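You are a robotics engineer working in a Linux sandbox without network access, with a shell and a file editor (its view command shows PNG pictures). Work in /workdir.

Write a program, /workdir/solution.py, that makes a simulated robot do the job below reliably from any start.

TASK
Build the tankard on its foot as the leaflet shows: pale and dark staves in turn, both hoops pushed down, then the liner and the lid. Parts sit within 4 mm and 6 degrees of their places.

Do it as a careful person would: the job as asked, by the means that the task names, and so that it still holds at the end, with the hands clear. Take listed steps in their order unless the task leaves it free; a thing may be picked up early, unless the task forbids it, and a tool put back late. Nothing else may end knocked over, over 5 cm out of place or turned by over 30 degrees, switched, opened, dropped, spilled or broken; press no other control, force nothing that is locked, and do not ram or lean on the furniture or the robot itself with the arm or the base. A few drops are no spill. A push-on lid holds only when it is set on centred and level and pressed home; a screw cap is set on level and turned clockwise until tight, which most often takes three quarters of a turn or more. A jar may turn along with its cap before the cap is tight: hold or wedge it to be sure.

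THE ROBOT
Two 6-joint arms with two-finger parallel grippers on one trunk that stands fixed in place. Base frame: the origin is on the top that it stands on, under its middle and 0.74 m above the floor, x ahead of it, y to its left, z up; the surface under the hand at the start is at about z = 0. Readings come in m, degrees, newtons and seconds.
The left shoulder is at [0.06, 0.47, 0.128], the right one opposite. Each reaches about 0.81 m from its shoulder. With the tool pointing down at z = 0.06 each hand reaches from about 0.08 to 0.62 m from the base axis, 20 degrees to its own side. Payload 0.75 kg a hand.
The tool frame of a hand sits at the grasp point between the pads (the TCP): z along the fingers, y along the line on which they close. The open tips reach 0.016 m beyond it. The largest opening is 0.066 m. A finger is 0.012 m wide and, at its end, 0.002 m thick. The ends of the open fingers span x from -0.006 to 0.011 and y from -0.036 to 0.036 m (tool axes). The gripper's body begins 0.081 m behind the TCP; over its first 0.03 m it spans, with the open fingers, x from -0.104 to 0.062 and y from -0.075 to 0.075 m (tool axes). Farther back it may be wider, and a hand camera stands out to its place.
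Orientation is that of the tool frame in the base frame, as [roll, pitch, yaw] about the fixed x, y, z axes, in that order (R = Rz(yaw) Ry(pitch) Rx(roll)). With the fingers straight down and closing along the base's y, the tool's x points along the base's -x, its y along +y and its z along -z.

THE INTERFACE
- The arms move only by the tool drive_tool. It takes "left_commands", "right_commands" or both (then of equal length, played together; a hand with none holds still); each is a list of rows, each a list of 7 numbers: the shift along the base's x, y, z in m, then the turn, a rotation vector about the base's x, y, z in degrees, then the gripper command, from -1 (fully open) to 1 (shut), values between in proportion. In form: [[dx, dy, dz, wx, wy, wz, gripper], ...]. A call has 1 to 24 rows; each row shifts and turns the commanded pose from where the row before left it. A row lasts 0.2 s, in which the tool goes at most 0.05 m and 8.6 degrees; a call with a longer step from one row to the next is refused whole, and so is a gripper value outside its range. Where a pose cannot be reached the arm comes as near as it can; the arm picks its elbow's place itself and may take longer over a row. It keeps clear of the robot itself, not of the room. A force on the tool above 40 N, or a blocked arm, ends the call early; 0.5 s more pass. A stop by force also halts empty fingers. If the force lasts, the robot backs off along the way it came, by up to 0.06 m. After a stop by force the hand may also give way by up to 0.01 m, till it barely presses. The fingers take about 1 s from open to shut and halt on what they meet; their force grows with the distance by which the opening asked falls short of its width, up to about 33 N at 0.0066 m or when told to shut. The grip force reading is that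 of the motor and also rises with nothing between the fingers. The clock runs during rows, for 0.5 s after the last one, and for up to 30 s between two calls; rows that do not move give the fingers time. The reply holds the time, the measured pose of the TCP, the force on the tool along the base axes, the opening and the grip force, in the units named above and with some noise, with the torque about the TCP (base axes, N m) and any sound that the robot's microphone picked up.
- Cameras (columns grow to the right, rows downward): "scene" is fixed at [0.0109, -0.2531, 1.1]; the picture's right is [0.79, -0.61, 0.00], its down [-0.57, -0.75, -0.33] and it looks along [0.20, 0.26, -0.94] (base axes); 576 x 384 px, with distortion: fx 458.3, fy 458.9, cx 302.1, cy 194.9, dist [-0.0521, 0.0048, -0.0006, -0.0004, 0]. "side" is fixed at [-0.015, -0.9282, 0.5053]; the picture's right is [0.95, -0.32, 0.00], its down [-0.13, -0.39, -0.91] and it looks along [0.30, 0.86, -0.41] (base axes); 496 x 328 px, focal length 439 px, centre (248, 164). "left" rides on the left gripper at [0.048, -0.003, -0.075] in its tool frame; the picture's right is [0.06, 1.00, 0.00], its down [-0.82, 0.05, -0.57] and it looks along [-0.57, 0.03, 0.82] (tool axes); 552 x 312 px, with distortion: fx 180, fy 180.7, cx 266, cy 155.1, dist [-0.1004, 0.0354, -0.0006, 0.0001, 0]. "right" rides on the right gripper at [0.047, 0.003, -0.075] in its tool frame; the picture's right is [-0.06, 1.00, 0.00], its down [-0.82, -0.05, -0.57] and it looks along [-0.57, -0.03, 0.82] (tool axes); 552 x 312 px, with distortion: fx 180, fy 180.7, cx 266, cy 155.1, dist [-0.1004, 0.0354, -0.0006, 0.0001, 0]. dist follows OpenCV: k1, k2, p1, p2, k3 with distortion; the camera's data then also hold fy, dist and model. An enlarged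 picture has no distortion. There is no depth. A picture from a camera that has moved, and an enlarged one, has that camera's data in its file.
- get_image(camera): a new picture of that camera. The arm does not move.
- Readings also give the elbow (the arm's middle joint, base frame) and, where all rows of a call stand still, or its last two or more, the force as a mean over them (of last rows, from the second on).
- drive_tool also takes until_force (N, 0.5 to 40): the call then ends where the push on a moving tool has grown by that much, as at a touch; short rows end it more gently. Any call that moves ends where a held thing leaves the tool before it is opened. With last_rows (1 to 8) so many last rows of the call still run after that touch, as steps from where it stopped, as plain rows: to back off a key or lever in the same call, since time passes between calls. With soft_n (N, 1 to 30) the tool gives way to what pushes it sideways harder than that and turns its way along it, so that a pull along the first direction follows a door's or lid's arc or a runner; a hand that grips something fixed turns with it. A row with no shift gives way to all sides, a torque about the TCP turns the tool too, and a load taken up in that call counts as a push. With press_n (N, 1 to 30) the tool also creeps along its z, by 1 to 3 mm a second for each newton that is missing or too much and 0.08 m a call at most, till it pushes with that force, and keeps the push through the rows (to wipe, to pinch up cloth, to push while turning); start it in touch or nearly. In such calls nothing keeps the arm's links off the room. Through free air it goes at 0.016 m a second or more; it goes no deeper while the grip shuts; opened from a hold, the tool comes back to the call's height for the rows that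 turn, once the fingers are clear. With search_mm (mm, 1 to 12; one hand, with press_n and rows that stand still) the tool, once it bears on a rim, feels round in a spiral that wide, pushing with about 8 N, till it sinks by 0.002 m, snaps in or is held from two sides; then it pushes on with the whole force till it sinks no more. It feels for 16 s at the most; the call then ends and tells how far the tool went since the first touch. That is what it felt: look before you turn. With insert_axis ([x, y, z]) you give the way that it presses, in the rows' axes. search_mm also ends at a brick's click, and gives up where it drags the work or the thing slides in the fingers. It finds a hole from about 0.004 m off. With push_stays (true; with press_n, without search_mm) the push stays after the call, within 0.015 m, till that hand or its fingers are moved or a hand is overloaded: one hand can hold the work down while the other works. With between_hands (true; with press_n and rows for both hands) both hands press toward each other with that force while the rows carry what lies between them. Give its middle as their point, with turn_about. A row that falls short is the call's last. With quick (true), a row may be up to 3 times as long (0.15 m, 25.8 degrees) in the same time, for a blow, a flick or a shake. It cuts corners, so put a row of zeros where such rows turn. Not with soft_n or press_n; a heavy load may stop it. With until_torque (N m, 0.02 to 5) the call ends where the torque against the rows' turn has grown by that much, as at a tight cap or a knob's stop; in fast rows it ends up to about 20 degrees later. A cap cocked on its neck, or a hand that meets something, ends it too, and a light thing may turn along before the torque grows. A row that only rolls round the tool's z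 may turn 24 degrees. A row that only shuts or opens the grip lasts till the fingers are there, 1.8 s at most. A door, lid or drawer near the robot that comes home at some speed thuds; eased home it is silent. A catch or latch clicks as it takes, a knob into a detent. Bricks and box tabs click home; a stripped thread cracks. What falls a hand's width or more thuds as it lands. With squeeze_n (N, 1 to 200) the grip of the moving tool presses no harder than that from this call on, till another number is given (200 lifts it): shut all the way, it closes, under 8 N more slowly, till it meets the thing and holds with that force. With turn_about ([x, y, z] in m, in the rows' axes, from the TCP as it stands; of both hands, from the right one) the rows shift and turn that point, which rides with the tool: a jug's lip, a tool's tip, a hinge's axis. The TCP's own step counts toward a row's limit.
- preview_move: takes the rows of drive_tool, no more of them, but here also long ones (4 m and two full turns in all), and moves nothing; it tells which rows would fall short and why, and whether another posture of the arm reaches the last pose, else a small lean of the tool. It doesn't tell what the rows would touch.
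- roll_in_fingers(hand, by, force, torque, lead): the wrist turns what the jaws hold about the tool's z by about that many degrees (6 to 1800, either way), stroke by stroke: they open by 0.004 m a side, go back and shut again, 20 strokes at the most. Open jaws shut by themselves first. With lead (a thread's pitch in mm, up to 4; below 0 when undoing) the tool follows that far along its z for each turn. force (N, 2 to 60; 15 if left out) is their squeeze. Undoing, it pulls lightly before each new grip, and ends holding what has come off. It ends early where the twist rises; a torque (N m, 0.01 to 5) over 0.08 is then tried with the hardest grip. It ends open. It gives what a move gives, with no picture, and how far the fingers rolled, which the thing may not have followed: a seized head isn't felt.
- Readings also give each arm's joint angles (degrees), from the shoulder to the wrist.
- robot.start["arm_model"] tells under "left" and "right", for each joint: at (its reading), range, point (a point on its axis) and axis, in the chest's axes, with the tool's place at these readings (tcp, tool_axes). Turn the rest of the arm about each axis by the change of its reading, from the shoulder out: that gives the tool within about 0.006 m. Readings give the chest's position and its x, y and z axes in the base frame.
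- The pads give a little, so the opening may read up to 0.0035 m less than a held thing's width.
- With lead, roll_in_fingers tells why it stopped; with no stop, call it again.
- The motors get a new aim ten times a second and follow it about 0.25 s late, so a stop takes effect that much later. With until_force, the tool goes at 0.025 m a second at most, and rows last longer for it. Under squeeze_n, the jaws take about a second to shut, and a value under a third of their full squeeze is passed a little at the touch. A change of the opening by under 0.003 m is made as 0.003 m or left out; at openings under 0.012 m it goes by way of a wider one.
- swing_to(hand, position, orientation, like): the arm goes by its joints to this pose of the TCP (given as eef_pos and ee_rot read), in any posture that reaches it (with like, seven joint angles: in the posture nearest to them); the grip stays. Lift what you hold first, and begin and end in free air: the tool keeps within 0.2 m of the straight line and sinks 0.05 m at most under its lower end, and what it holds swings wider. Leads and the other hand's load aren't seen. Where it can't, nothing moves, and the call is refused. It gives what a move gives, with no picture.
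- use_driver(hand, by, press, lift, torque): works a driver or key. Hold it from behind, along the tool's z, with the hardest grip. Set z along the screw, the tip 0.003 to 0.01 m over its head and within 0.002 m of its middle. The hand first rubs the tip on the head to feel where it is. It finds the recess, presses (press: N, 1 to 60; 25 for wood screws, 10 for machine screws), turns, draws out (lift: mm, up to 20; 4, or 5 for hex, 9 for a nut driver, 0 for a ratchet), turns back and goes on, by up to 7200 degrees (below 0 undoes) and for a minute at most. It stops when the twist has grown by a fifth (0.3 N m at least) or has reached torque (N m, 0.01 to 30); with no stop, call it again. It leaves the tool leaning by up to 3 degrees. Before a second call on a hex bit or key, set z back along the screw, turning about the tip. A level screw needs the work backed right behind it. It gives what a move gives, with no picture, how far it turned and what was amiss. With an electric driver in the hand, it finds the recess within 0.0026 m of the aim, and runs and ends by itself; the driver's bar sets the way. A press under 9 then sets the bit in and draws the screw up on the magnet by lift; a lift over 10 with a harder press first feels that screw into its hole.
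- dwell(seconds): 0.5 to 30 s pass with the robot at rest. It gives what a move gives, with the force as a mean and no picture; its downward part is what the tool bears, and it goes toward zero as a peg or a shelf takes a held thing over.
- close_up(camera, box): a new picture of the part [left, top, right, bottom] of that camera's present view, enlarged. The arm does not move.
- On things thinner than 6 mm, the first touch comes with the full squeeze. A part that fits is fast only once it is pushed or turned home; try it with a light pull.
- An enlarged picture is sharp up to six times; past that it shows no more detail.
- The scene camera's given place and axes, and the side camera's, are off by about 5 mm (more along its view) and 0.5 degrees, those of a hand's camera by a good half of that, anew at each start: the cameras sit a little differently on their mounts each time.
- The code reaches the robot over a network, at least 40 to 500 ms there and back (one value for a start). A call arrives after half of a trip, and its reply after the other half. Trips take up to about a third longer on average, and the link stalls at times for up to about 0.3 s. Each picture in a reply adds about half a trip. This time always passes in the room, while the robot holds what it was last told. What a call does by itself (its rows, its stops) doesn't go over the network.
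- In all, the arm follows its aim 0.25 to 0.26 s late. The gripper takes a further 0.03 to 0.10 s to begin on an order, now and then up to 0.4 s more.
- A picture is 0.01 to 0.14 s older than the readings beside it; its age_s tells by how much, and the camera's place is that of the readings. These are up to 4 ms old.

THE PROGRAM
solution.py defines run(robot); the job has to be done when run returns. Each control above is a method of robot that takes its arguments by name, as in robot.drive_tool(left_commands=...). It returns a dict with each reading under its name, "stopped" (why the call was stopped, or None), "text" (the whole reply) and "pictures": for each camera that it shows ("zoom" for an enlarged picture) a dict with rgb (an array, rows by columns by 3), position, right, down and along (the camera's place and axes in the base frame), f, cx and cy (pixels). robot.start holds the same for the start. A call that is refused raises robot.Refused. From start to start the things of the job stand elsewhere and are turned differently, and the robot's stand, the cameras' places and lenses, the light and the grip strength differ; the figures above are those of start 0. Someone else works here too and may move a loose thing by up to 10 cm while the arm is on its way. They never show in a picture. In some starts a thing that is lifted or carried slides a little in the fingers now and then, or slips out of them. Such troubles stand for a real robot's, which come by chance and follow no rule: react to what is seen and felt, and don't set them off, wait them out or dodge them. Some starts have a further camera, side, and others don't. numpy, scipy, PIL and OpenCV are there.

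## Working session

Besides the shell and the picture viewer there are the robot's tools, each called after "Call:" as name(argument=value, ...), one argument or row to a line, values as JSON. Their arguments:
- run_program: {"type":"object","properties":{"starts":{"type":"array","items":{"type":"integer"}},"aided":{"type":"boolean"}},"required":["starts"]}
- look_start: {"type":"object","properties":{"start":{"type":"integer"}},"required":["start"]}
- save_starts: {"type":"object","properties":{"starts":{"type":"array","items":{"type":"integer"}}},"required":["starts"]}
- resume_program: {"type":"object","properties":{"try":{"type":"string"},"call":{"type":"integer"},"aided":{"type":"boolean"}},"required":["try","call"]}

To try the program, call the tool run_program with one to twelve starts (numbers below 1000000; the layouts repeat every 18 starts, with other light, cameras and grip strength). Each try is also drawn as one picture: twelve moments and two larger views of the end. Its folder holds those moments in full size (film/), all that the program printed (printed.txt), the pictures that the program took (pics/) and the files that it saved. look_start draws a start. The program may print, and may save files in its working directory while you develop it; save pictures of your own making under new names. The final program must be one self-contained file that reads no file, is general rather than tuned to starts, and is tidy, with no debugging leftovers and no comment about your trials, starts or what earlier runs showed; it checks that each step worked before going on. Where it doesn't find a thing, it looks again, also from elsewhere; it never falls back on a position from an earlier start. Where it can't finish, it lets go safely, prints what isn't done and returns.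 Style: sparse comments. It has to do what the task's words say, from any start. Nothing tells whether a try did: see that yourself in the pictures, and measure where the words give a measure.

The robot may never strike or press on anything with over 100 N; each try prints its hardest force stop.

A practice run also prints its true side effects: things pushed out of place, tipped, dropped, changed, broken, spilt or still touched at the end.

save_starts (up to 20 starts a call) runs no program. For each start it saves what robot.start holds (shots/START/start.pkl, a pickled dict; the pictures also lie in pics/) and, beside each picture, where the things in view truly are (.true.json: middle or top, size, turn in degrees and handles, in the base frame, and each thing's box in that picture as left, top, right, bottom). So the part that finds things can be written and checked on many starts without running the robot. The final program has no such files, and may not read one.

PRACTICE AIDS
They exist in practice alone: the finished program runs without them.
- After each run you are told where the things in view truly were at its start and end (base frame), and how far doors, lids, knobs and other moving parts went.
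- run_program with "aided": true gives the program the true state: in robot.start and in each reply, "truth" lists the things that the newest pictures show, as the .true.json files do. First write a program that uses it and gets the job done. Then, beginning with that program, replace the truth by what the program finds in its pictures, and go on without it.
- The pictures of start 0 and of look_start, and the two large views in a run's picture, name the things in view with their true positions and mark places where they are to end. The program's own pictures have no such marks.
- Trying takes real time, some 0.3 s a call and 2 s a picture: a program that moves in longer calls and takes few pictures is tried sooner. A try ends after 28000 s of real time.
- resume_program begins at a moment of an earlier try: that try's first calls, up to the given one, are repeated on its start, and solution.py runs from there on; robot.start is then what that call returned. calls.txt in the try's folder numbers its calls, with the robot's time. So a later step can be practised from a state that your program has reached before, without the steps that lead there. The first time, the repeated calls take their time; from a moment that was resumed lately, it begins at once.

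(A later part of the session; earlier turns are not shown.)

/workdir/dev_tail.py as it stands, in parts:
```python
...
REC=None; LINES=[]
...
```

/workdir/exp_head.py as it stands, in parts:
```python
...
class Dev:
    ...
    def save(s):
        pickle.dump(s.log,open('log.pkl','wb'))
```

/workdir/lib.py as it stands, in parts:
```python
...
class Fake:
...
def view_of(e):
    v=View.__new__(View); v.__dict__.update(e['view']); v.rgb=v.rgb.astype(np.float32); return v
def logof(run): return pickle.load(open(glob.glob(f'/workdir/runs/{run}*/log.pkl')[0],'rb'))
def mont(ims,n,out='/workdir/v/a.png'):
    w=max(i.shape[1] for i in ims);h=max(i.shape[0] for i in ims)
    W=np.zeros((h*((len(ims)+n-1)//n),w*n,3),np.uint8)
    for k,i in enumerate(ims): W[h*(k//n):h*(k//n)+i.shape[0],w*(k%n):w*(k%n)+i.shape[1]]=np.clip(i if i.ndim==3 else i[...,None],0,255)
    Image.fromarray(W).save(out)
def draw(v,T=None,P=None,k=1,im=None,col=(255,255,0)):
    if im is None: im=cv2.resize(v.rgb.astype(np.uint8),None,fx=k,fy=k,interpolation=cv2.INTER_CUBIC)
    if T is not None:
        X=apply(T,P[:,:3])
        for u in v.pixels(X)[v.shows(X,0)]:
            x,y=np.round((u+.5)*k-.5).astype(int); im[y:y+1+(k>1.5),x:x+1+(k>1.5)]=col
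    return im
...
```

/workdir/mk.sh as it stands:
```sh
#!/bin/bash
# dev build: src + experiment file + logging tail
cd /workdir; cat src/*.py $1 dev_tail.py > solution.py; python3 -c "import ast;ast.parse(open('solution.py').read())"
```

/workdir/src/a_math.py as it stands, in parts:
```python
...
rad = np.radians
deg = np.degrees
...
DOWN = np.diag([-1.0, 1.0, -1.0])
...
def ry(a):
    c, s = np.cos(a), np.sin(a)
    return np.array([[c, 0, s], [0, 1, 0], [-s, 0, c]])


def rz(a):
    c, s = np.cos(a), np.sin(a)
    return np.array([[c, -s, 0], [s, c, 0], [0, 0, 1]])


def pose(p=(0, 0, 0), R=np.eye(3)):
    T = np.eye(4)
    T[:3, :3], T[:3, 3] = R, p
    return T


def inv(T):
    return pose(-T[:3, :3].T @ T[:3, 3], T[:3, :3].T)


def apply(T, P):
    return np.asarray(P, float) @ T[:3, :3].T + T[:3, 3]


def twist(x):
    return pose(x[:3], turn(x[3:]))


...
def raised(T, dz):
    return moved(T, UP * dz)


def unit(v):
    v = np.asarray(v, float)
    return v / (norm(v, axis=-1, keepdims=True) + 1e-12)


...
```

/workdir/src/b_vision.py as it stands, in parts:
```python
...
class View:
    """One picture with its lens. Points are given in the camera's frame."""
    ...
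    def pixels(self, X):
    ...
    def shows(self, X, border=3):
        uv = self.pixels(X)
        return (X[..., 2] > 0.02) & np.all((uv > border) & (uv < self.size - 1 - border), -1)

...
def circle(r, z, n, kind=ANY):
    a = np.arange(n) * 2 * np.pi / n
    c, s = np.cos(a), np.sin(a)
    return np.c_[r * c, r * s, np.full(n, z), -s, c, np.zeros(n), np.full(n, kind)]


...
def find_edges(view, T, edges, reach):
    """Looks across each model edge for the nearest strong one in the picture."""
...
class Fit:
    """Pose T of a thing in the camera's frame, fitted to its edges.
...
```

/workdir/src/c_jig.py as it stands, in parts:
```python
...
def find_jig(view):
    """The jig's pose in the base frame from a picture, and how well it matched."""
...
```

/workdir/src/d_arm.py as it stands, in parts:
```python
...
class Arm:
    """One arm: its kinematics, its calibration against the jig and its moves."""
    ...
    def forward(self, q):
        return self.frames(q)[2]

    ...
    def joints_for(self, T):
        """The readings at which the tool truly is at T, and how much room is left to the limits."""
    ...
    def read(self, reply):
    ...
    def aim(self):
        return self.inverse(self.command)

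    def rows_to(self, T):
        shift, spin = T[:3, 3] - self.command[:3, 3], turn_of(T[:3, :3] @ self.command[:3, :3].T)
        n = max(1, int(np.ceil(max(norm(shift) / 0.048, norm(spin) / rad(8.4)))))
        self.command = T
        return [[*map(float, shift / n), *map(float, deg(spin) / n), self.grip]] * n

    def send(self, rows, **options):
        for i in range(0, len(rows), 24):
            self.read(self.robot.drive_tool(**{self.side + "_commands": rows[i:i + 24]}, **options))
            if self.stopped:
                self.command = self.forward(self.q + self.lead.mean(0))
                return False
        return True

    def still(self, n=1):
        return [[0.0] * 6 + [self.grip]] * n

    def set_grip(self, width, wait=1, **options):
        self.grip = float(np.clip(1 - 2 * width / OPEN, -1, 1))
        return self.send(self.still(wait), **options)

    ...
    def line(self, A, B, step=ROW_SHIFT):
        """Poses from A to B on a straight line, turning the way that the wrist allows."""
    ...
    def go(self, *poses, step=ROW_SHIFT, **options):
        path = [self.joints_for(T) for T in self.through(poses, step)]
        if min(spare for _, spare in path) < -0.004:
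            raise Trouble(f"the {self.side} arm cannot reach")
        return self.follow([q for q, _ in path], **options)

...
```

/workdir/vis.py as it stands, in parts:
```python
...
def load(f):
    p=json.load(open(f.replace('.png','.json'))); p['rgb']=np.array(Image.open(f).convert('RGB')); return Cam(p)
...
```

View /workdir/v/a.png

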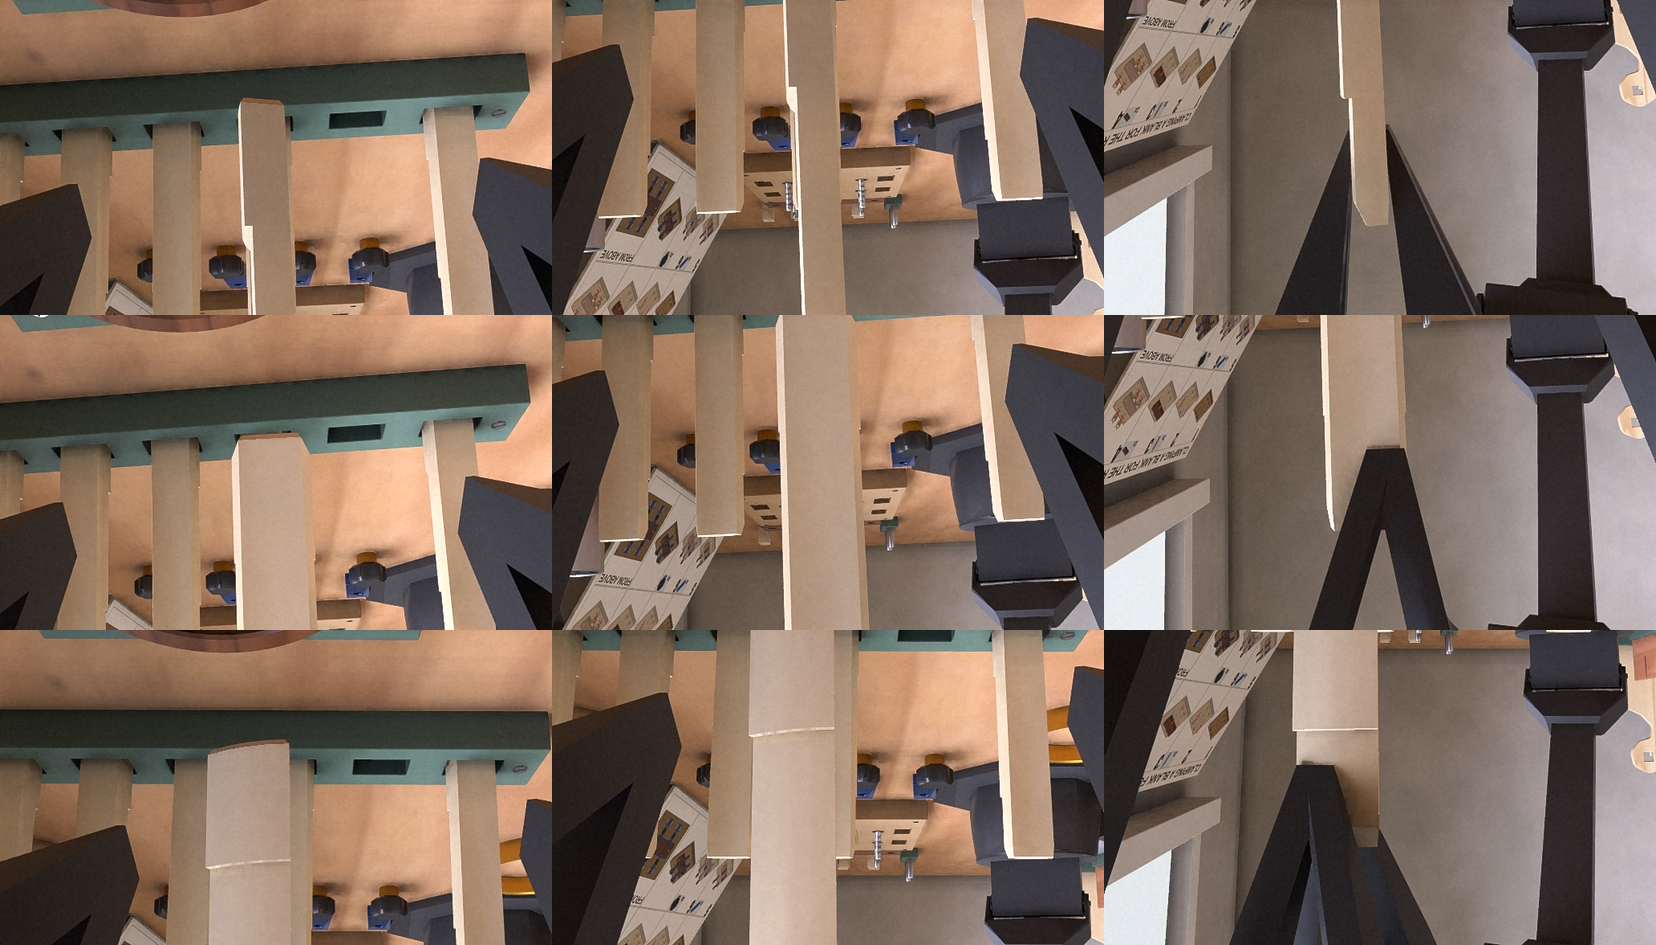

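View /workdir/start0/pics/000_scene.png

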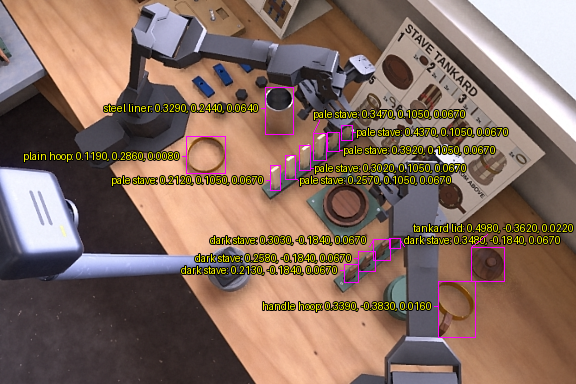

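```bash
cd /workdir; cat > t2.py <<'E'
from lib import *
L=logof('007')
def crop(i,x,y,w=50,k=5):
    im=view_of(L[i]).rgb[max(0,y-w):y+w,x-w:x+w]
    return cv2.resize(im,None,fx=k,fy=k,interpolation=cv2.INTER_CUBIC)[::-1,::-1]
mont([crop(15,262,110),crop(7,270,130),crop(23,250,120),crop(15,262,240),crop(17,262,200),crop(17,255,100)],3)
E
python3 t2.py
```

```text
(no output)
```

View /workdir/v/a.png

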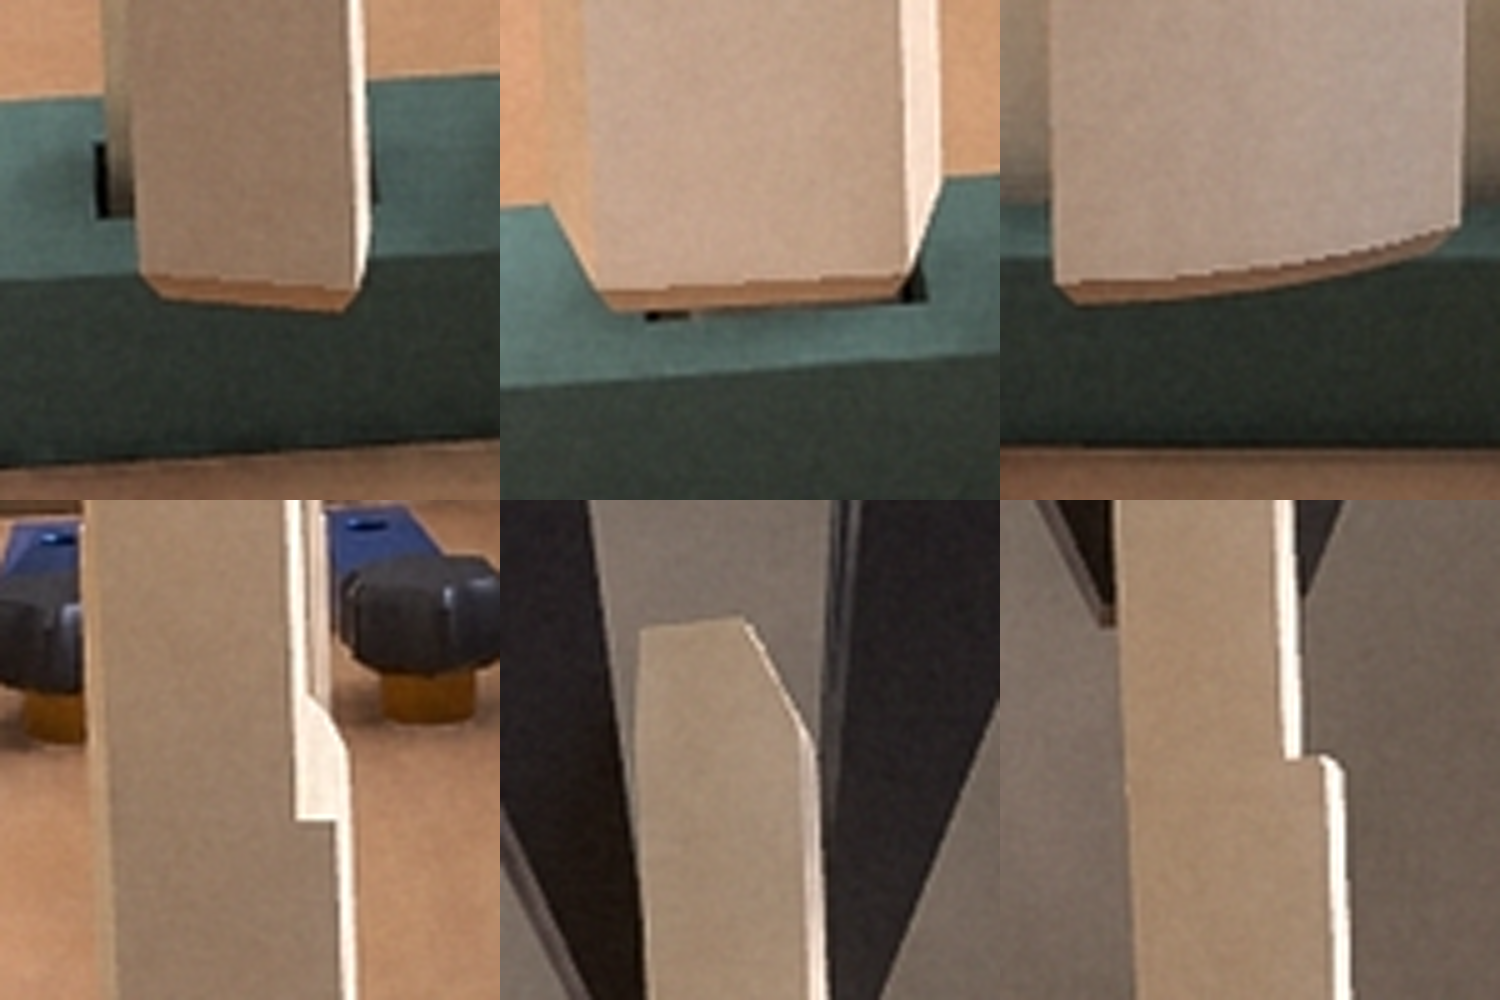

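```bash
cd /workdir; cat > sfit.py <<'E'
from lib import *
from scipy.optimize import least_squares
L=logof('007')
A0=0.0345
names='r1 r2 r3 h1 h2 gap cb ct ch'.split()
p0=np.array([.0475,.0455,.0435,.033,.092,.0002,.0012,.003,.006])
t=np.tan(rad(15))
def model(p,eye):
    r1,r2,r3,h1,h2,gap,cb,ct,ch=p
    def corner(r,s): a=rad(15)-gap/r; return np.array([r*np.cos(a)-A0,s*r*np.sin(a)])
    E=[]
    for s in (1,-1):
        ci=np.array([0,s*(A0*t-gap)])
        ns=np.array([-np.sin(rad(15)),s*np.cos(rad(15))])
        side=(eye[:2]-ci)@ns>0
        if side or eye[0]<0: E.append(line([*ci,0.003],[*ci,0.116],30))
        for r,z0,z1,n in ((r1,0.003,h1-.002,8),(r2,h1+.004,h2-.002,14),(r3,h2+.003,0.125-ch-.001,6)):
            c=corner(r,s); no=unit(c+[A0,0])
            if side or (eye[:2]-c)@no>0: E.append(line([*c,z0],[*c,z1],n))
        if side:
            c=corner(r1,s); E.append(line([*(ci*.85+c*.15),cb],[*(ci*.15+c*.85),cb],6))
            E.append(line([*corner(r2+.0004,s),h1],[*corner(r1-.0004,s),h1],2))
            E.append(line([*corner(r3+.0004,s),h2],[*corner(r2-.0004,s),h2],2))
            c=corner(r3-ct,s); E.append(line([*(ci*.8+c*.2),.125],[*(ci*.2+c*.8),.125],4))
            E.append(line([*corner(r3-.2*ct,s),.125-.8*ch],[*corner(r3-.8*ct,s),.125-.2*ch],4))
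    if eye[0]<0:
        E.append(line([0,-.007,cb],[0,.007,cb],6)); E.append(line([cb,-.006,0],[cb,.006,0],6))
    return np.vstack(E)
groups=[(7,8,9),(11,12,13),(15,16,17),(19,20,21),(23,24,25)]
V={i:view_of(L[i]) for g in groups for i in g}
T0=[inv(L[g[0]]['cam'])@L[g[0]]['S'] for g in groups]
# first: pose fits
Ts=[]
for g,T in zip(groups,T0):
    fs=[Fit([V[i] for i in g],lambda e:model(p0,e),T,[.005]*3+[rad(2)]*3,(14,9,6,4,3),T@pose(d)) for d in itertools.product((-.003,0,.003),(-.004,0,.004),(-.003,0,.003))]
    f=max(fs,key=lambda f:f.count); Ts.append(f.T); print(f.count,f.share,f.x*[1e3,1e3,1e3,57,57,57])
p=p0.copy()
for reach in (5,4,3,3):
    obs=[]
    for k,g in enumerate(groups):
        eye=inv(Ts[k])[:3,3]; E=model(p,eye)
        for i in g:
            idx=np.nonzero(V[i].shows(apply(Ts[k],E[:,:3])))[0]
            uv,ac,ok=find_edges(V[i],Ts[k],E[idx],reach); obs.append((k,i,eye,idx[ok],uv[ok],ac[ok]))
    def res(x):
        pp=p+x[:9]*1e-3; out=[]
        for k,i,eye,idx,uv,ac in obs:
            T=Ts[k]@twist(x[9+6*k:15+6*k]*1e-3)
            out.append(((V[i].pixels(apply(T,model(pp,eye)[idx,:3]))-uv)*ac).sum(1))
        return np.concatenate(out+[x[:9]*.1,x[9:]*.02])
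    s=least_squares(res,np.zeros(9+6*len(groups)),loss='cauchy',f_scale=.5,diff_step=None)
    p=p+s.x[:9]*1e-3; Ts=[T@twist(s.x[9+6*k:15+6*k]*1e-3) for k,T in enumerate(Ts)]
    print(dict(zip(names,np.round(p*1e3,2))),np.median(np.abs(s.fun)))
mont([draw(V[i],Ts[k],model(p,inv(Ts[k])[:3,3]),k=2)[:,300:800] for k,g in enumerate(groups) for i in g if k in(0,2)],3)
E
python3 sfit.py
```

```text
212 0.8548387096774194 [ 0.31 -2.25 -0.24  0.82  0.46 -1.15]
156 0.8914285714285715 [ 2.87 -2.74 -2.19  1.21 -0.74 -1.33]
110 0.6395348837209303 [ 2.95  1.37 -3.59  4.86  0.43 -1.9 ]
140 0.9032258064516129 [-0.04  0.42 -0.9  -0.02 -0.07 -2.22]
53 0.3271604938271605 [ 0.92  0.72  1.34 -3.47  1.63 -4.84]Traceback (most recent call last):
  File "/workdir/sfit.py", line 51, in <module>
    s=least_squares(res,np.zeros(9+6*len(groups)),loss='cauchy',f_scale=.5,diff_step=None)
    return func(*args, **kwargs)
    result = trf(vector_fun.fun, vector_fun.jac, x0, f0, J0, lb, ub, ftol, xtol,
                 gtol, max_nfev, x_scale, loss_function, tr_solver,
                 tr_options.copy(), verbose, callback=callback_wrapped)
    return trf_no_bounds(
        fun, jac, x0, f0, J0, ftol, xtol, gtol, max_nfev, x_scale,
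        loss_function, tr_solver, tr_options, verbose, callback=callback)
    f_new = fun(x_new)
    self._update_fun()
    ~~~~~~~~~~~~~~~~^^
    self.f = self.fun_wrapped(xp_copy(self.x))
             ~~~~~~~~~~~~~~~~^^^^^^^^^^^^^^^^^
    return np.atleast_1d(self.fun(x))
                         ~~~~~~~~^^^
    return self.f(x, *self.args, **self.kwargs)
           ~~~~~~^^^^^^^^^^^^^^^^^^^^^^^^^^^^^^
  File "/workdir/sfit.py", line 49, in res
    out.append(((V[i].pixels(apply(T,model(pp,eye)[idx,:3]))-uv)*ac).sum(1))
                                     ~~~~~~~~~~~~~^^^^^^^^
IndexError: index 58 is out of bounds for axis 0 with size 56
```

View /workdir/v/a.png

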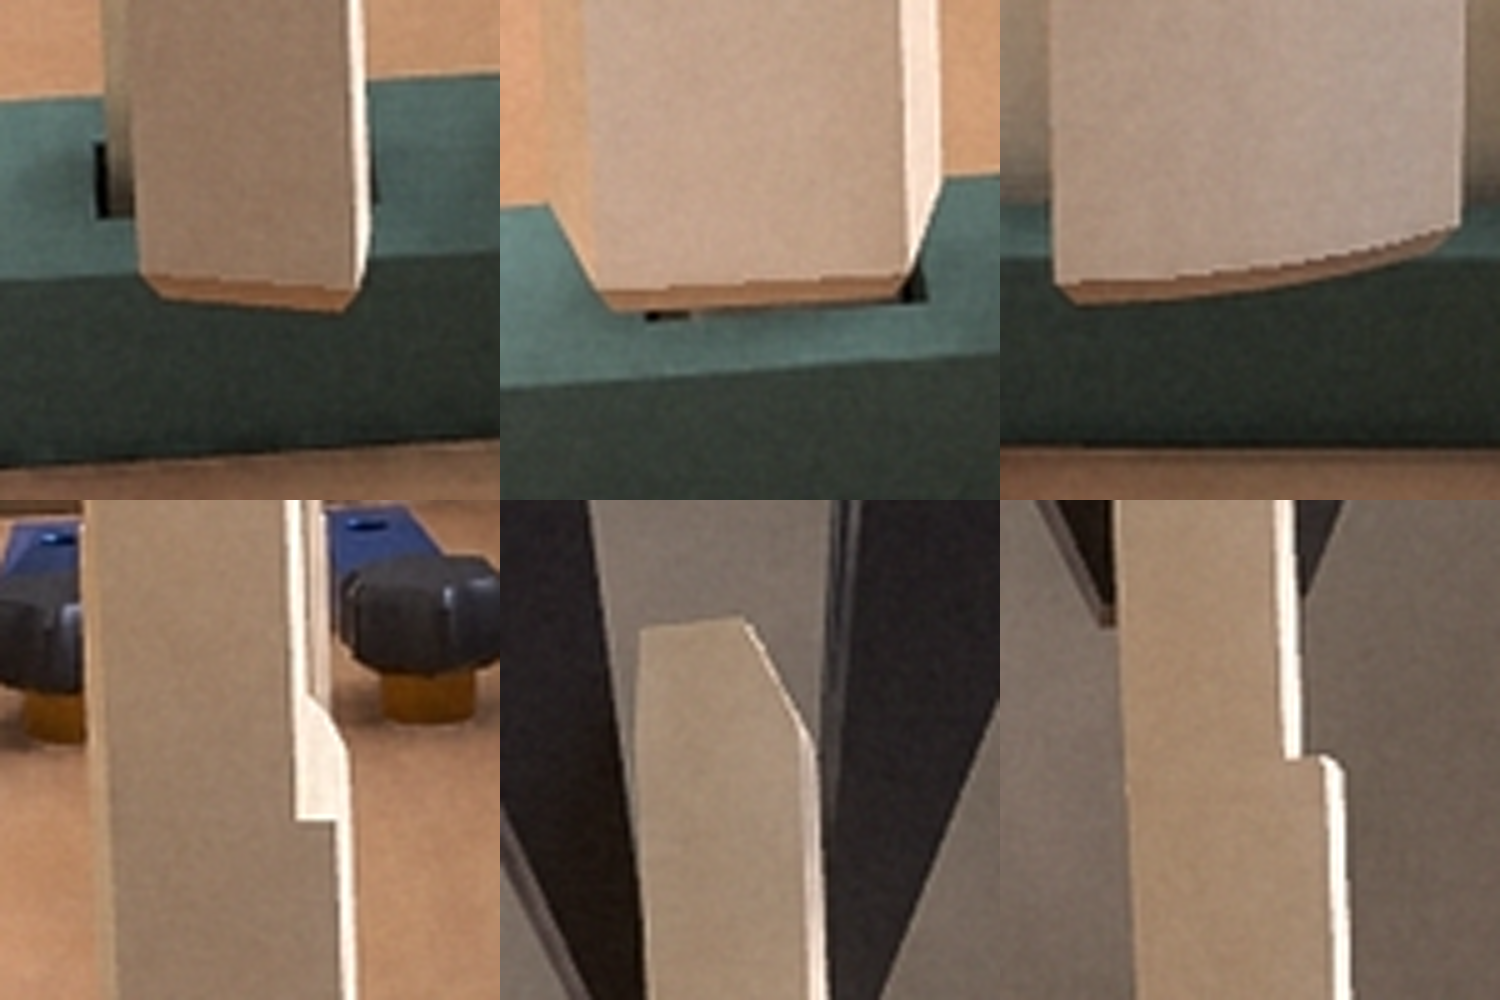

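```bash
cd /workdir; python3 - <<'E'
s=open('sfit.py').read()
s=s.replace("side=(eye[:2]-ci)@ns>0","side=(eye[:2]-[0,s*.009])@ns>0")
s=s.replace("c=corner(r,s); no=unit(c+[A0,0])","c=corner(r,s); no=unit(np.array([1,s*t]))").replace("(eye[:2]-c)@no>0","(eye[:2]-[.01,s*.012])@no>0")
s=s.replace(",(23,24,25)]","]")
open('sfit.py','w').write(s)
E
python3 sfit.py
```

```text
212 0.8548387096774194 [ 0.31 -2.25 -0.24  0.82  0.46 -1.15]
156 0.8914285714285715 [ 2.87 -2.74 -2.19  1.21 -0.74 -1.33]
110 0.6395348837209303 [ 2.95  1.37 -3.59  4.86  0.43 -1.9 ]
140 0.9032258064516129 [-0.04  0.42 -0.9  -0.02 -0.07 -2.22]
{'r1': np.float64(47.68), 'r2': np.float64(45.69), 'r3': np.float64(43.72), 'h1': np.float64(32.62), 'h2': np.float64(93.82), 'gap': np.float64(-0.07), 'cb': np.float64(-0.04), 'ct': np.float64(2.82), 'ch': np.float64(5.12)} 0.10021632764895418
{'r1': np.float64(47.68), 'r2': np.float64(45.7), 'r3': np.float64(43.72), 'h1': np.float64(32.25), 'h2': np.float64(94.2), 'gap': np.float64(-0.09), 'cb': np.float64(-0.05), 'ct': np.float64(2.8), 'ch': np.float64(5.21)} 0.09791391120762724
{'r1': np.float64(47.67), 'r2': np.float64(45.68), 'r3': np.float64(43.69), 'h1': np.float64(31.79), 'h2': np.float64(94.44), 'gap': np.float64(-0.1), 'cb': np.float64(-0.07), 'ct': np.float64(2.81), 'ch': np.float64(5.09)} 0.09055131718058271
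{'r1': np.float64(47.68), 'r2': np.float64(45.67), 'r3': np.float64(43.67), 'h1': np.float64(31.26), 'h2': np.float64(94.51), 'gap': np.float64(-0.1), 'cb': np.float64(-0.06), 'ct': np.float64(2.81), 'ch': np.float64(5.09)} 0.09319095355391291
```

View /workdir/v/a.png

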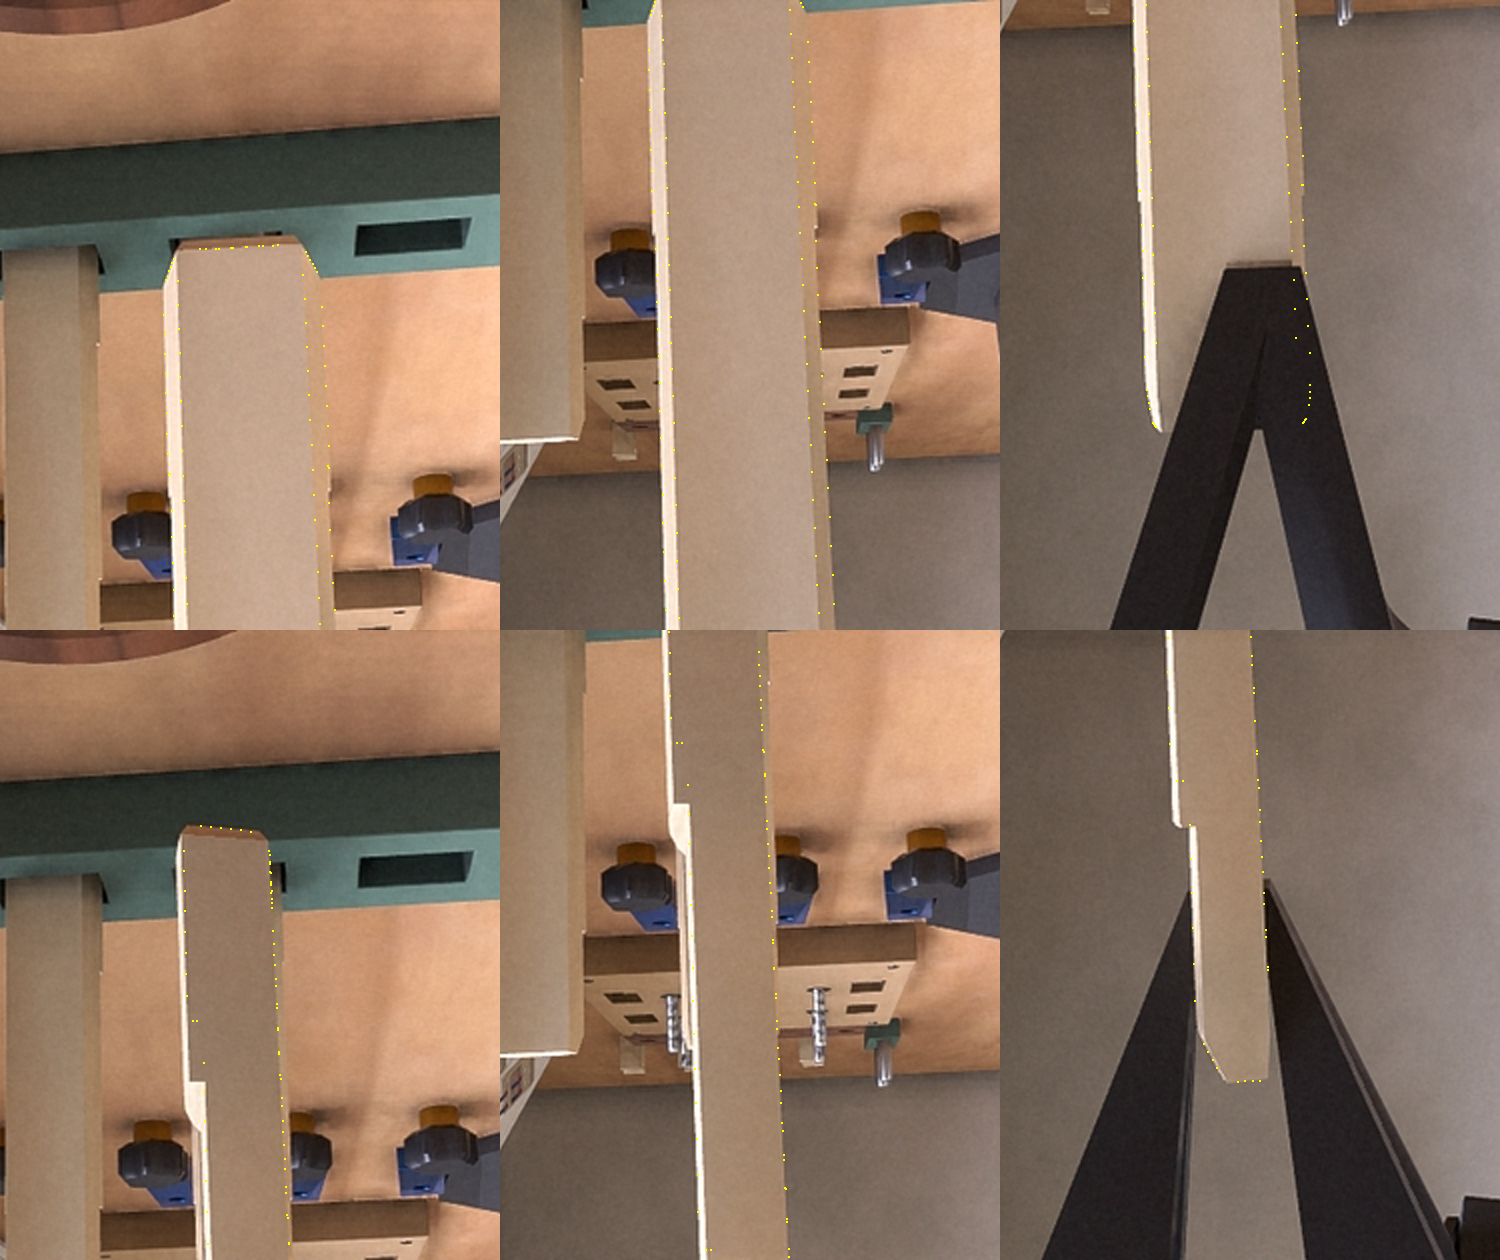

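```bash
cd /workdir; sed -i 's/p0=np.array(\[.*/p0=np.array([.0475,.0455,.0435,.0415,.0945,.0000,.0012,.003,.005])/' sfit.py
python3 - <<'E'
s=open('/workdir/sfit.py').read()
s=s.replace("E.append(line([*(ci*.85+c*.15),cb],[*(ci*.15+c*.85),cb],6))","E.append(line([*(ci*.85+c*.15),cb],[*(ci*.15+c*.85),cb],6)); E.append(line([*(ci*.85+c*.15-ns*cb),0],[*(ci*.15+c*.85-ns*cb),0],6))")
s=s.replace("for reach in (5,4,3,3):","for reach in (4,3,2,2,1.5):")
open('/workdir/sfit.py','w').write(s)
E
python3 sfit.py
```

```text
213 0.8255813953488372 [ 4.19 -2.38 -2.37  0.79  0.21 -1.16]
166 0.9171270718232044 [ 2.77 -2.75 -1.95  0.66 -0.11 -2.25]
120 0.6779661016949152 [ 3.07  1.68 -3.55  4.87  0.34 -2.21]
138 0.8625 [-0.27  0.66 -1.08 -0.22 -0.29 -1.58]
{'r1': np.float64(47.69), 'r2': np.float64(45.66), 'r3': np.float64(43.67), 'h1': np.float64(40.78), 'h2': np.float64(95.16), 'gap': np.float64(-0.08), 'cb': np.float64(-0.02), 'ct': np.float64(2.31), 'ch': np.float64(4.7)} 0.08901612852774762
{'r1': np.float64(47.72), 'r2': np.float64(45.67), 'r3': np.float64(43.65), 'h1': np.float64(40.81), 'h2': np.float64(95.91), 'gap': np.float64(-0.09), 'cb': np.float64(-0.01), 'ct': np.float64(2.12), 'ch': np.float64(4.5)} 0.08355164720077221
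{'r1': np.float64(47.7), 'r2': np.float64(45.68), 'r3': np.float64(43.68), 'h1': np.float64(40.9), 'h2': np.float64(95.95), 'gap': np.float64(-0.1), 'cb': np.float64(0.01), 'ct': np.float64(2.1), 'ch': np.float64(4.56)} 0.0834902956550752
{'r1': np.float64(47.71), 'r2': np.float64(45.69), 'r3': np.float64(43.68), 'h1': np.float64(40.89), 'h2': np.float64(95.95), 'gap': np.float64(-0.1), 'cb': np.float64(-0.01), 'ct': np.float64(2.1), 'ch': np.float64(4.57)} 0.0828856451961909
{'r1': np.float64(47.7), 'r2': np.float64(45.68), 'r3': np.float64(43.67), 'h1': np.float64(40.95), 'h2': np.float64(95.95), 'gap': np.float64(-0.1), 'cb': np.float64(0.01), 'ct': np.float64(2.09), 'ch': np.float64(4.55)} 0.08442887341455485
```

```bash
cd /workdir; sed -n 15,34p runs/007_start16/calls.txt | cut -c1-600; cat runs/007_start16/printed.txt | head
```

```text
15 16.9 s get_image
16 18.9 s drive_tool
17 20.1 s drive_tool
18 21.6 s drive_tool
19 22.6 s drive_tool
20 22.7 s get_image
21 24.7 s drive_tool
22 24.8 s get_image
23 26.1 s drive_tool
24 27.1 s drive_tool
25 28.1 s drive_tool
26 29.1 s drive_tool
27 30.1 s drive_tool
28 30.2 s get_image
29 30.3 s close_up
30 32.3 s drive_tool
31 32.4 s close_up
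32 33.8 s drive_tool
33 33.9 s close_up
34 35.5 s drive_tool
```

```bash
cd /workdir
cat > e2.py <<'E'

def main(robot):
    out=[]
    L=Arm(robot,'left'); J,_=find_jig(View(robot.start['pictures']['scene'])); L.jig=J
    R=Arm(robot,'right'); R.jig=J; R.go(pose([-0.08,-0.3,0.22],DOWN))
    def rec(tag):
        r=REC.last; out.append((tag,r['t'],L.aim(),L.q.copy(),L.force.copy(),np.array(r['left_moment']),L.command.copy(),L.told.copy(),L.stopped))
    amp=rad(np.array([.35,1.3,.7,.45,.5,.45]))
    for k,T in enumerate((pose([-0.07,0.14,0.2],DOWN),pose([0.0,0.0,0.14],rz(rad(-40))@DOWN@ry(rad(20))))):
        L.go(T); rec('go'); c=L.aim().copy(); c=L.q+L.lead.mean(0)
        wave=np.r_[np.arange(0,1.01,.125),np.arange(.875,-1.01,-.125),np.arange(-.875,1.01,.125)]
        for s in wave:
            L.send(L.rows_to(L.forward(c+s*amp*[1,1,-1,1,1,1]))+L.still(1)); rec(f'w{k}')
        for _ in range(4): L.send(L.still(5)); rec(f's{k}')
    # stiffness: press shut fingers on the bench beside the plate
    L.set_grip(0,wait=5)
    T=pose([-0.12,0.06,0.03],DOWN); L.go(raised(T,0.15),T); rec('go')
    for i in range(30):
        L.send(L.rows_to(raised(L.command,-0.002))+L.still(2)); rec('p')
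        if L.force[2]>28 or L.stopped: break
    for i in range(12):
        L.send(L.rows_to(raised(L.command,0.004))+L.still(2)); rec('u')
    pickle.dump(out,open('db.pkl','wb'))
E
./mk.sh e2.py
```

```text
(no output)
```

Call:
run_program(
  starts=[16],
)

```text
start 16: the program ran to its end; ended at 51 s after 47 calls; force stops 0; side effects: none; picture: runs/008_start16/film.png
truly, at the start (base frame, m): pale stave middle [0.162, 0.105, 0.067], turned -180.0 degrees; pale stave middle [0.207, 0.105, 0.067], turned -180.0 degrees; pale stave middle [0.252, 0.105, 0.067], turned -180.0 degrees; pale stave middle [0.297, 0.105, 0.067], turned -180.0 degrees; pale stave middle [0.342, 0.105, 0.067], turned -180.0 degrees; pale stave middle [0.387, 0.105, 0.067], turned -180.0 degrees; dark stave middle [0.163, -0.184, 0.067], turned 0.0 degrees; dark stave middle [0.208, -0.184, 0.067], turned 0.0 degrees; dark stave middle [0.253, -0.184, 0.067], turned 0.0 degrees; dark stave middle [0.298, -0.184, 0.067], turned 0.0 degrees; dark stave middle [0.343, -0.184, 0.067], turned 0.0 degrees; dark stave middle [0.388, -0.184, 0.067], turned 0.0 degrees; plain hoop middle [0.068, 0.288, 0.008], turned 36.0 degrees; handle hoop middle [0.018, -0.224, 0.016], turned -80.0 degrees; steel liner middle [0.457, 0.278, 0.064], turned 2.0 degrees; tankard lid middle [0.366, -0.281, 0.022], turned 99.0 degrees
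truly, at the end (base frame, m): pale stave middle [0.162, 0.105, 0.067], turned -180.0 degrees; pale stave middle [0.207, 0.105, 0.067], turned -180.0 degrees; pale stave middle [0.252, 0.105, 0.067], turned -180.0 degrees; pale stave middle [0.297, 0.105, 0.067], turned -180.0 degrees; pale stave middle [0.342, 0.105, 0.067], turned -180.0 degrees; pale stave middle [0.387, 0.105, 0.067], turned -180.0 degrees; dark stave middle [0.163, -0.184, 0.067], turned 0.0 degrees; dark stave middle [0.208, -0.184, 0.067], turned 0.0 degrees; dark stave middle [0.253, -0.184, 0.067], turned 0.0 degrees; dark stave middle [0.298, -0.184, 0.067], turned 0.0 degrees; dark stave middle [0.343, -0.184, 0.067], turned 0.0 degrees; dark stave middle [0.388, -0.184, 0.067], turned 0.0 degrees; plain hoop middle [0.068, 0.288, 0.008], turned 36.0 degrees; handle hoop middle [0.018, -0.224, 0.016], turned -80.0 degrees; steel liner middle [0.457, 0.278, 0.064], turned 2.0 degrees; tankard lid middle [0.366, -0.281, 0.022], turned 99.0 degrees
Traceback (most recent call last):
  File "solution.py", line 626, in run
    try: main(REC)
         ~~~~^^^^^
  File "solution.py", line 583, in main
    L.go(T); rec('go'); c=L.aim().copy(); c=L.q+L.lead.mean(0)
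    ~~~~^^^
  File "solution.py", line 566, in go
    raise Trouble(f"the {self.side} arm cannot reach")
<run_path>.Trouble: the left arm cannot reach
```

```bash
cd /workdir; sed -i 's/rz(rad(-40))@DOWN@ry(rad(20))/rz(rad(-40))@DOWN@ry(rad(-20))/' e2.py; ./mk.sh e2.py; python3 - <<'E'
from lib import *
a=Arm(Fake(16),'left'); a.jig=pose([.275,-.04,0])
for T in (pose([0.0,0.0,0.14],rz(rad(-40))@DOWN@ry(rad(-20))),pose([0.0,0.0,0.14],rz(rad(-40))@DOWN@ry(rad(20))),pose([-0.12,0.06,0.03],DOWN),pose([-0.12,0.06,0.18],DOWN)):
    q,s=a.joints_for(T); print(deg(q),s,T[:3,2])
E
```

```text
[-70.75  28.56  68.16  11.01  66.31 -33.68] 0.0712370949798029 [ 0.26 -0.22 -0.94]
[-64.23  60.76  11.23  -9.99 125.95 -28.82] -0.04287766710979002 [-0.26  0.22 -0.94]
[-78.07  27.75  89.16   0.    63.09 -78.07] 0.1053823069516527 [ 0.  0. -1.]
[-78.07  20.32  71.33   0.    88.35 -78.07] 0.07943958935465067 [ 0.  0. -1.]
```

Call:
run_program(
  starts=[16],
)

```text
start 16: the program ran to its end; ended at 137 s after 121 calls; force stops 0; side effects: none; picture: runs/009_start16/film.png
truly, at the start (base frame, m): pale stave middle [0.162, 0.105, 0.067], turned -180.0 degrees; pale stave middle [0.207, 0.105, 0.067], turned -180.0 degrees; pale stave middle [0.252, 0.105, 0.067], turned -180.0 degrees; pale stave middle [0.297, 0.105, 0.067], turned -180.0 degrees; pale stave middle [0.342, 0.105, 0.067], turned -180.0 degrees; pale stave middle [0.387, 0.105, 0.067], turned -180.0 degrees; dark stave middle [0.163, -0.184, 0.067], turned 0.0 degrees; dark stave middle [0.208, -0.184, 0.067], turned 0.0 degrees; dark stave middle [0.253, -0.184, 0.067], turned 0.0 degrees; dark stave middle [0.298, -0.184, 0.067], turned 0.0 degrees; dark stave middle [0.343,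 -0.184, 0.067], turned 0.0 degrees; dark stave middle [0.388, -0.184, 0.067], turned 0.0 degrees; plain hoop middle [0.068, 0.288, 0.008], turned 36.0 degrees; handle hoop middle [0.018, -0.224, 0.016], turned -80.0 degrees; steel liner middle [0.457, 0.278, 0.064], turned 2.0 degrees; tankard lid middle [0.366, -0.281, 0.022], turned 99.0 degrees
truly, at the end (base frame, m): pale stave middle [0.162, 0.105, 0.067], turned -180.0 degrees; pale stave middle [0.207, 0.105, 0.067], turned -180.0 degrees; pale stave middle [0.252, 0.105, 0.067], turned -180.0 degrees; pale stave middle [0.297, 0.105, 0.067], turned -180.0 degrees; pale stave middle [0.342, 0.105, 0.067], turned -180.0 degrees; pale stave middle [0.387, 0.105, 0.067], turned -180.0 degrees; dark stave middle [0.163, -0.184, 0.067], turned 0.0 degrees; dark stave middle [0.208, -0.184, 0.067], turned 0.0 degrees; dark stave middle [0.253, -0.184, 0.067], turned 0.0 degrees; dark stave middle [0.298, -0.184, 0.067], turned 0.0 degrees; dark stave middle [0.343, -0.184, 0.067], turned 0.0 degrees; dark stave middle [0.388, -0.184, 0.067], turned 0.0 degrees; plain hoop middle [0.068, 0.288, 0.008], turned 36.0 degrees; handle hoop middle [0.018, -0.224, 0.016], turned -80.0 degrees; steel liner middle [0.457, 0.278, 0.064], turned 2.0 degrees; tankard lid middle [0.366, -0.281, 0.022], turned 99.0 degrees
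```

```bash
cd /workdir; cat > t3.py <<'E'
from lib import *
D=pickle.load(open('runs/009_start16/db.pkl','rb'))
im=np.full((720,1560,3),255,np.uint8)
for k in (0,1):
    W=[d for d in D if d[0] in(f'w{k}',f's{k}')]
    A=deg(np.array([d[2] for d in W]));Q=deg(np.array([d[3] for d in W]))
    for j in range(6):
        a=A[:,j]-A[0,j]; q=Q[:,j]-Q[0,j]; s=110/np.abs(a).max()
        o=np.array([130+260*j,180+360*k])
        P=(o+np.c_[a,-q]*s).astype(int)
        cv2.line(im,tuple(map(int,o+[-110,110])),tuple(map(int,o+[110,-110])),(200,200,200))
        for i in range(len(P)-1): cv2.line(im,tuple(map(int,P[i])),tuple(map(int,P[i+1])),(255-6*i,0,6*i)); cv2.circle(im,tuple(map(int,P[i])),2,(0,0,0))
        lag=A[:,j]-Q[:,j]
        cv2.putText(im,f'j{j} amp {np.abs(a).max():.2f} lag {lag.min():.2f} {lag.max():.2f}',tuple(map(int,o+[-125,-150])),0,.45,(0,0,0))
    print(deg(np.array([d[3] for d in W[-5:]])-W[-5][3]))
Image.fromarray(im).save('v/a.png')
for d in D:
    if d[0] in 'pu': print(d[0],d[6][:3,3]*1e3,d[7][:3,3]*1e3,d[4],deg(d[2]-d[3]))
E
python3 t3.py | awk 'NR<=10 || NR%2==0'
```

```text
[[ 0.    0.    0.    0.    0.    0.  ]
 [ 0.01  0.03 -0.08  0.01  0.02  0.01]
 [ 0.03  0.02 -0.08 -0.01 -0.01  0.01]
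 [ 0.03  0.09 -0.2  -0.01  0.07  0.02]
 [ 0.    0.1  -0.19 -0.02  0.06  0.  ]]
[[ 0.    0.    0.    0.    0.    0.  ]
 [ 0.03  0.02  0.05  0.    0.02  0.01]
 [ 0.04  0.05  0.08  0.01  0.01  0.01]
 [ 0.03  0.05  0.16  0.07 -0.05 -0.02]
 [ 0.05  0.08  0.18  0.05 -0.06 -0.01]]
p [160.07  11.9   29.2 ] [160.   13.1  27. ] [ 0.8 -2.2  4.8] [-0.04 -0.41  0.25  0.05 -0.54  0.03]
p [160.07  11.9   25.2 ] [159.8  12.6  23. ] [-0.2 -2.5  5.6] [-0.01 -0.45  0.32  0.07 -0.51  0.04]
p [160.07  11.9   21.2 ] [159.8  13.1  19.6] [ 0.  -2.2  9.7] [-0.02 -0.3   0.19  0.06 -0.51  0.04]
p [160.07  11.9   17.2 ] [159.8  13.2  19.5] [ 2.2 -7.  14.8] [-0.03  0.12  0.28  0.07 -0.92  0.04]
p [160.07  11.9   13.2 ] [159.8  13.2  19.5] [ 0.1  0.1 19. ] [-0.03  0.59  0.33  0.09 -1.27  0.03]
p [160.07  11.9    9.2 ] [159.8  13.2  19.4] [ 0.   1.8 25.4] [-0.02  1.02  0.41  0.05 -1.66 -0.06]
p [160.07  11.9    5.2 ] [159.8  13.2  19.4] [-0.8  5.  30.6] [-0.03  1.5   0.43  0.06 -1.99 -0.16]
u [160.07  11.9   13.2 ] [159.9  13.3  19.5] [-2.9 10.  16. ] [-0.04  0.8  -0.05  0.07 -0.77 -0.17]
u [160.07  11.9   21.2 ] [159.9  13.3  19.6] [-1.5 12.1  3.4] [-0.04  0.05 -0.42  0.06  0.29  0.13]
u [160.07  11.9   29.2 ] [159.3  16.1  20.1] [-2.2 11.2 -1.9] [-0.04 -0.82 -0.52  0.05  0.07  0.13]
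u [160.07  11.9   37.2 ] [159.   17.   23.2] [-0.7  8.2 -3.9] [-0.02 -1.44 -0.48  0.04  0.    0.14]
u [160.07  11.9   45.2 ] [158.9  17.9  26.3] [-0.6  3.5 -5.2] [-0.05 -2.06 -0.46  0.07 -0.06  0.12]
u [160.07  11.9   53.2 ] [158.8  17.7  30.3] [ 0.2  1.4 -7.7] [-0.   -2.6  -0.37  0.    0.01  0.15]
```

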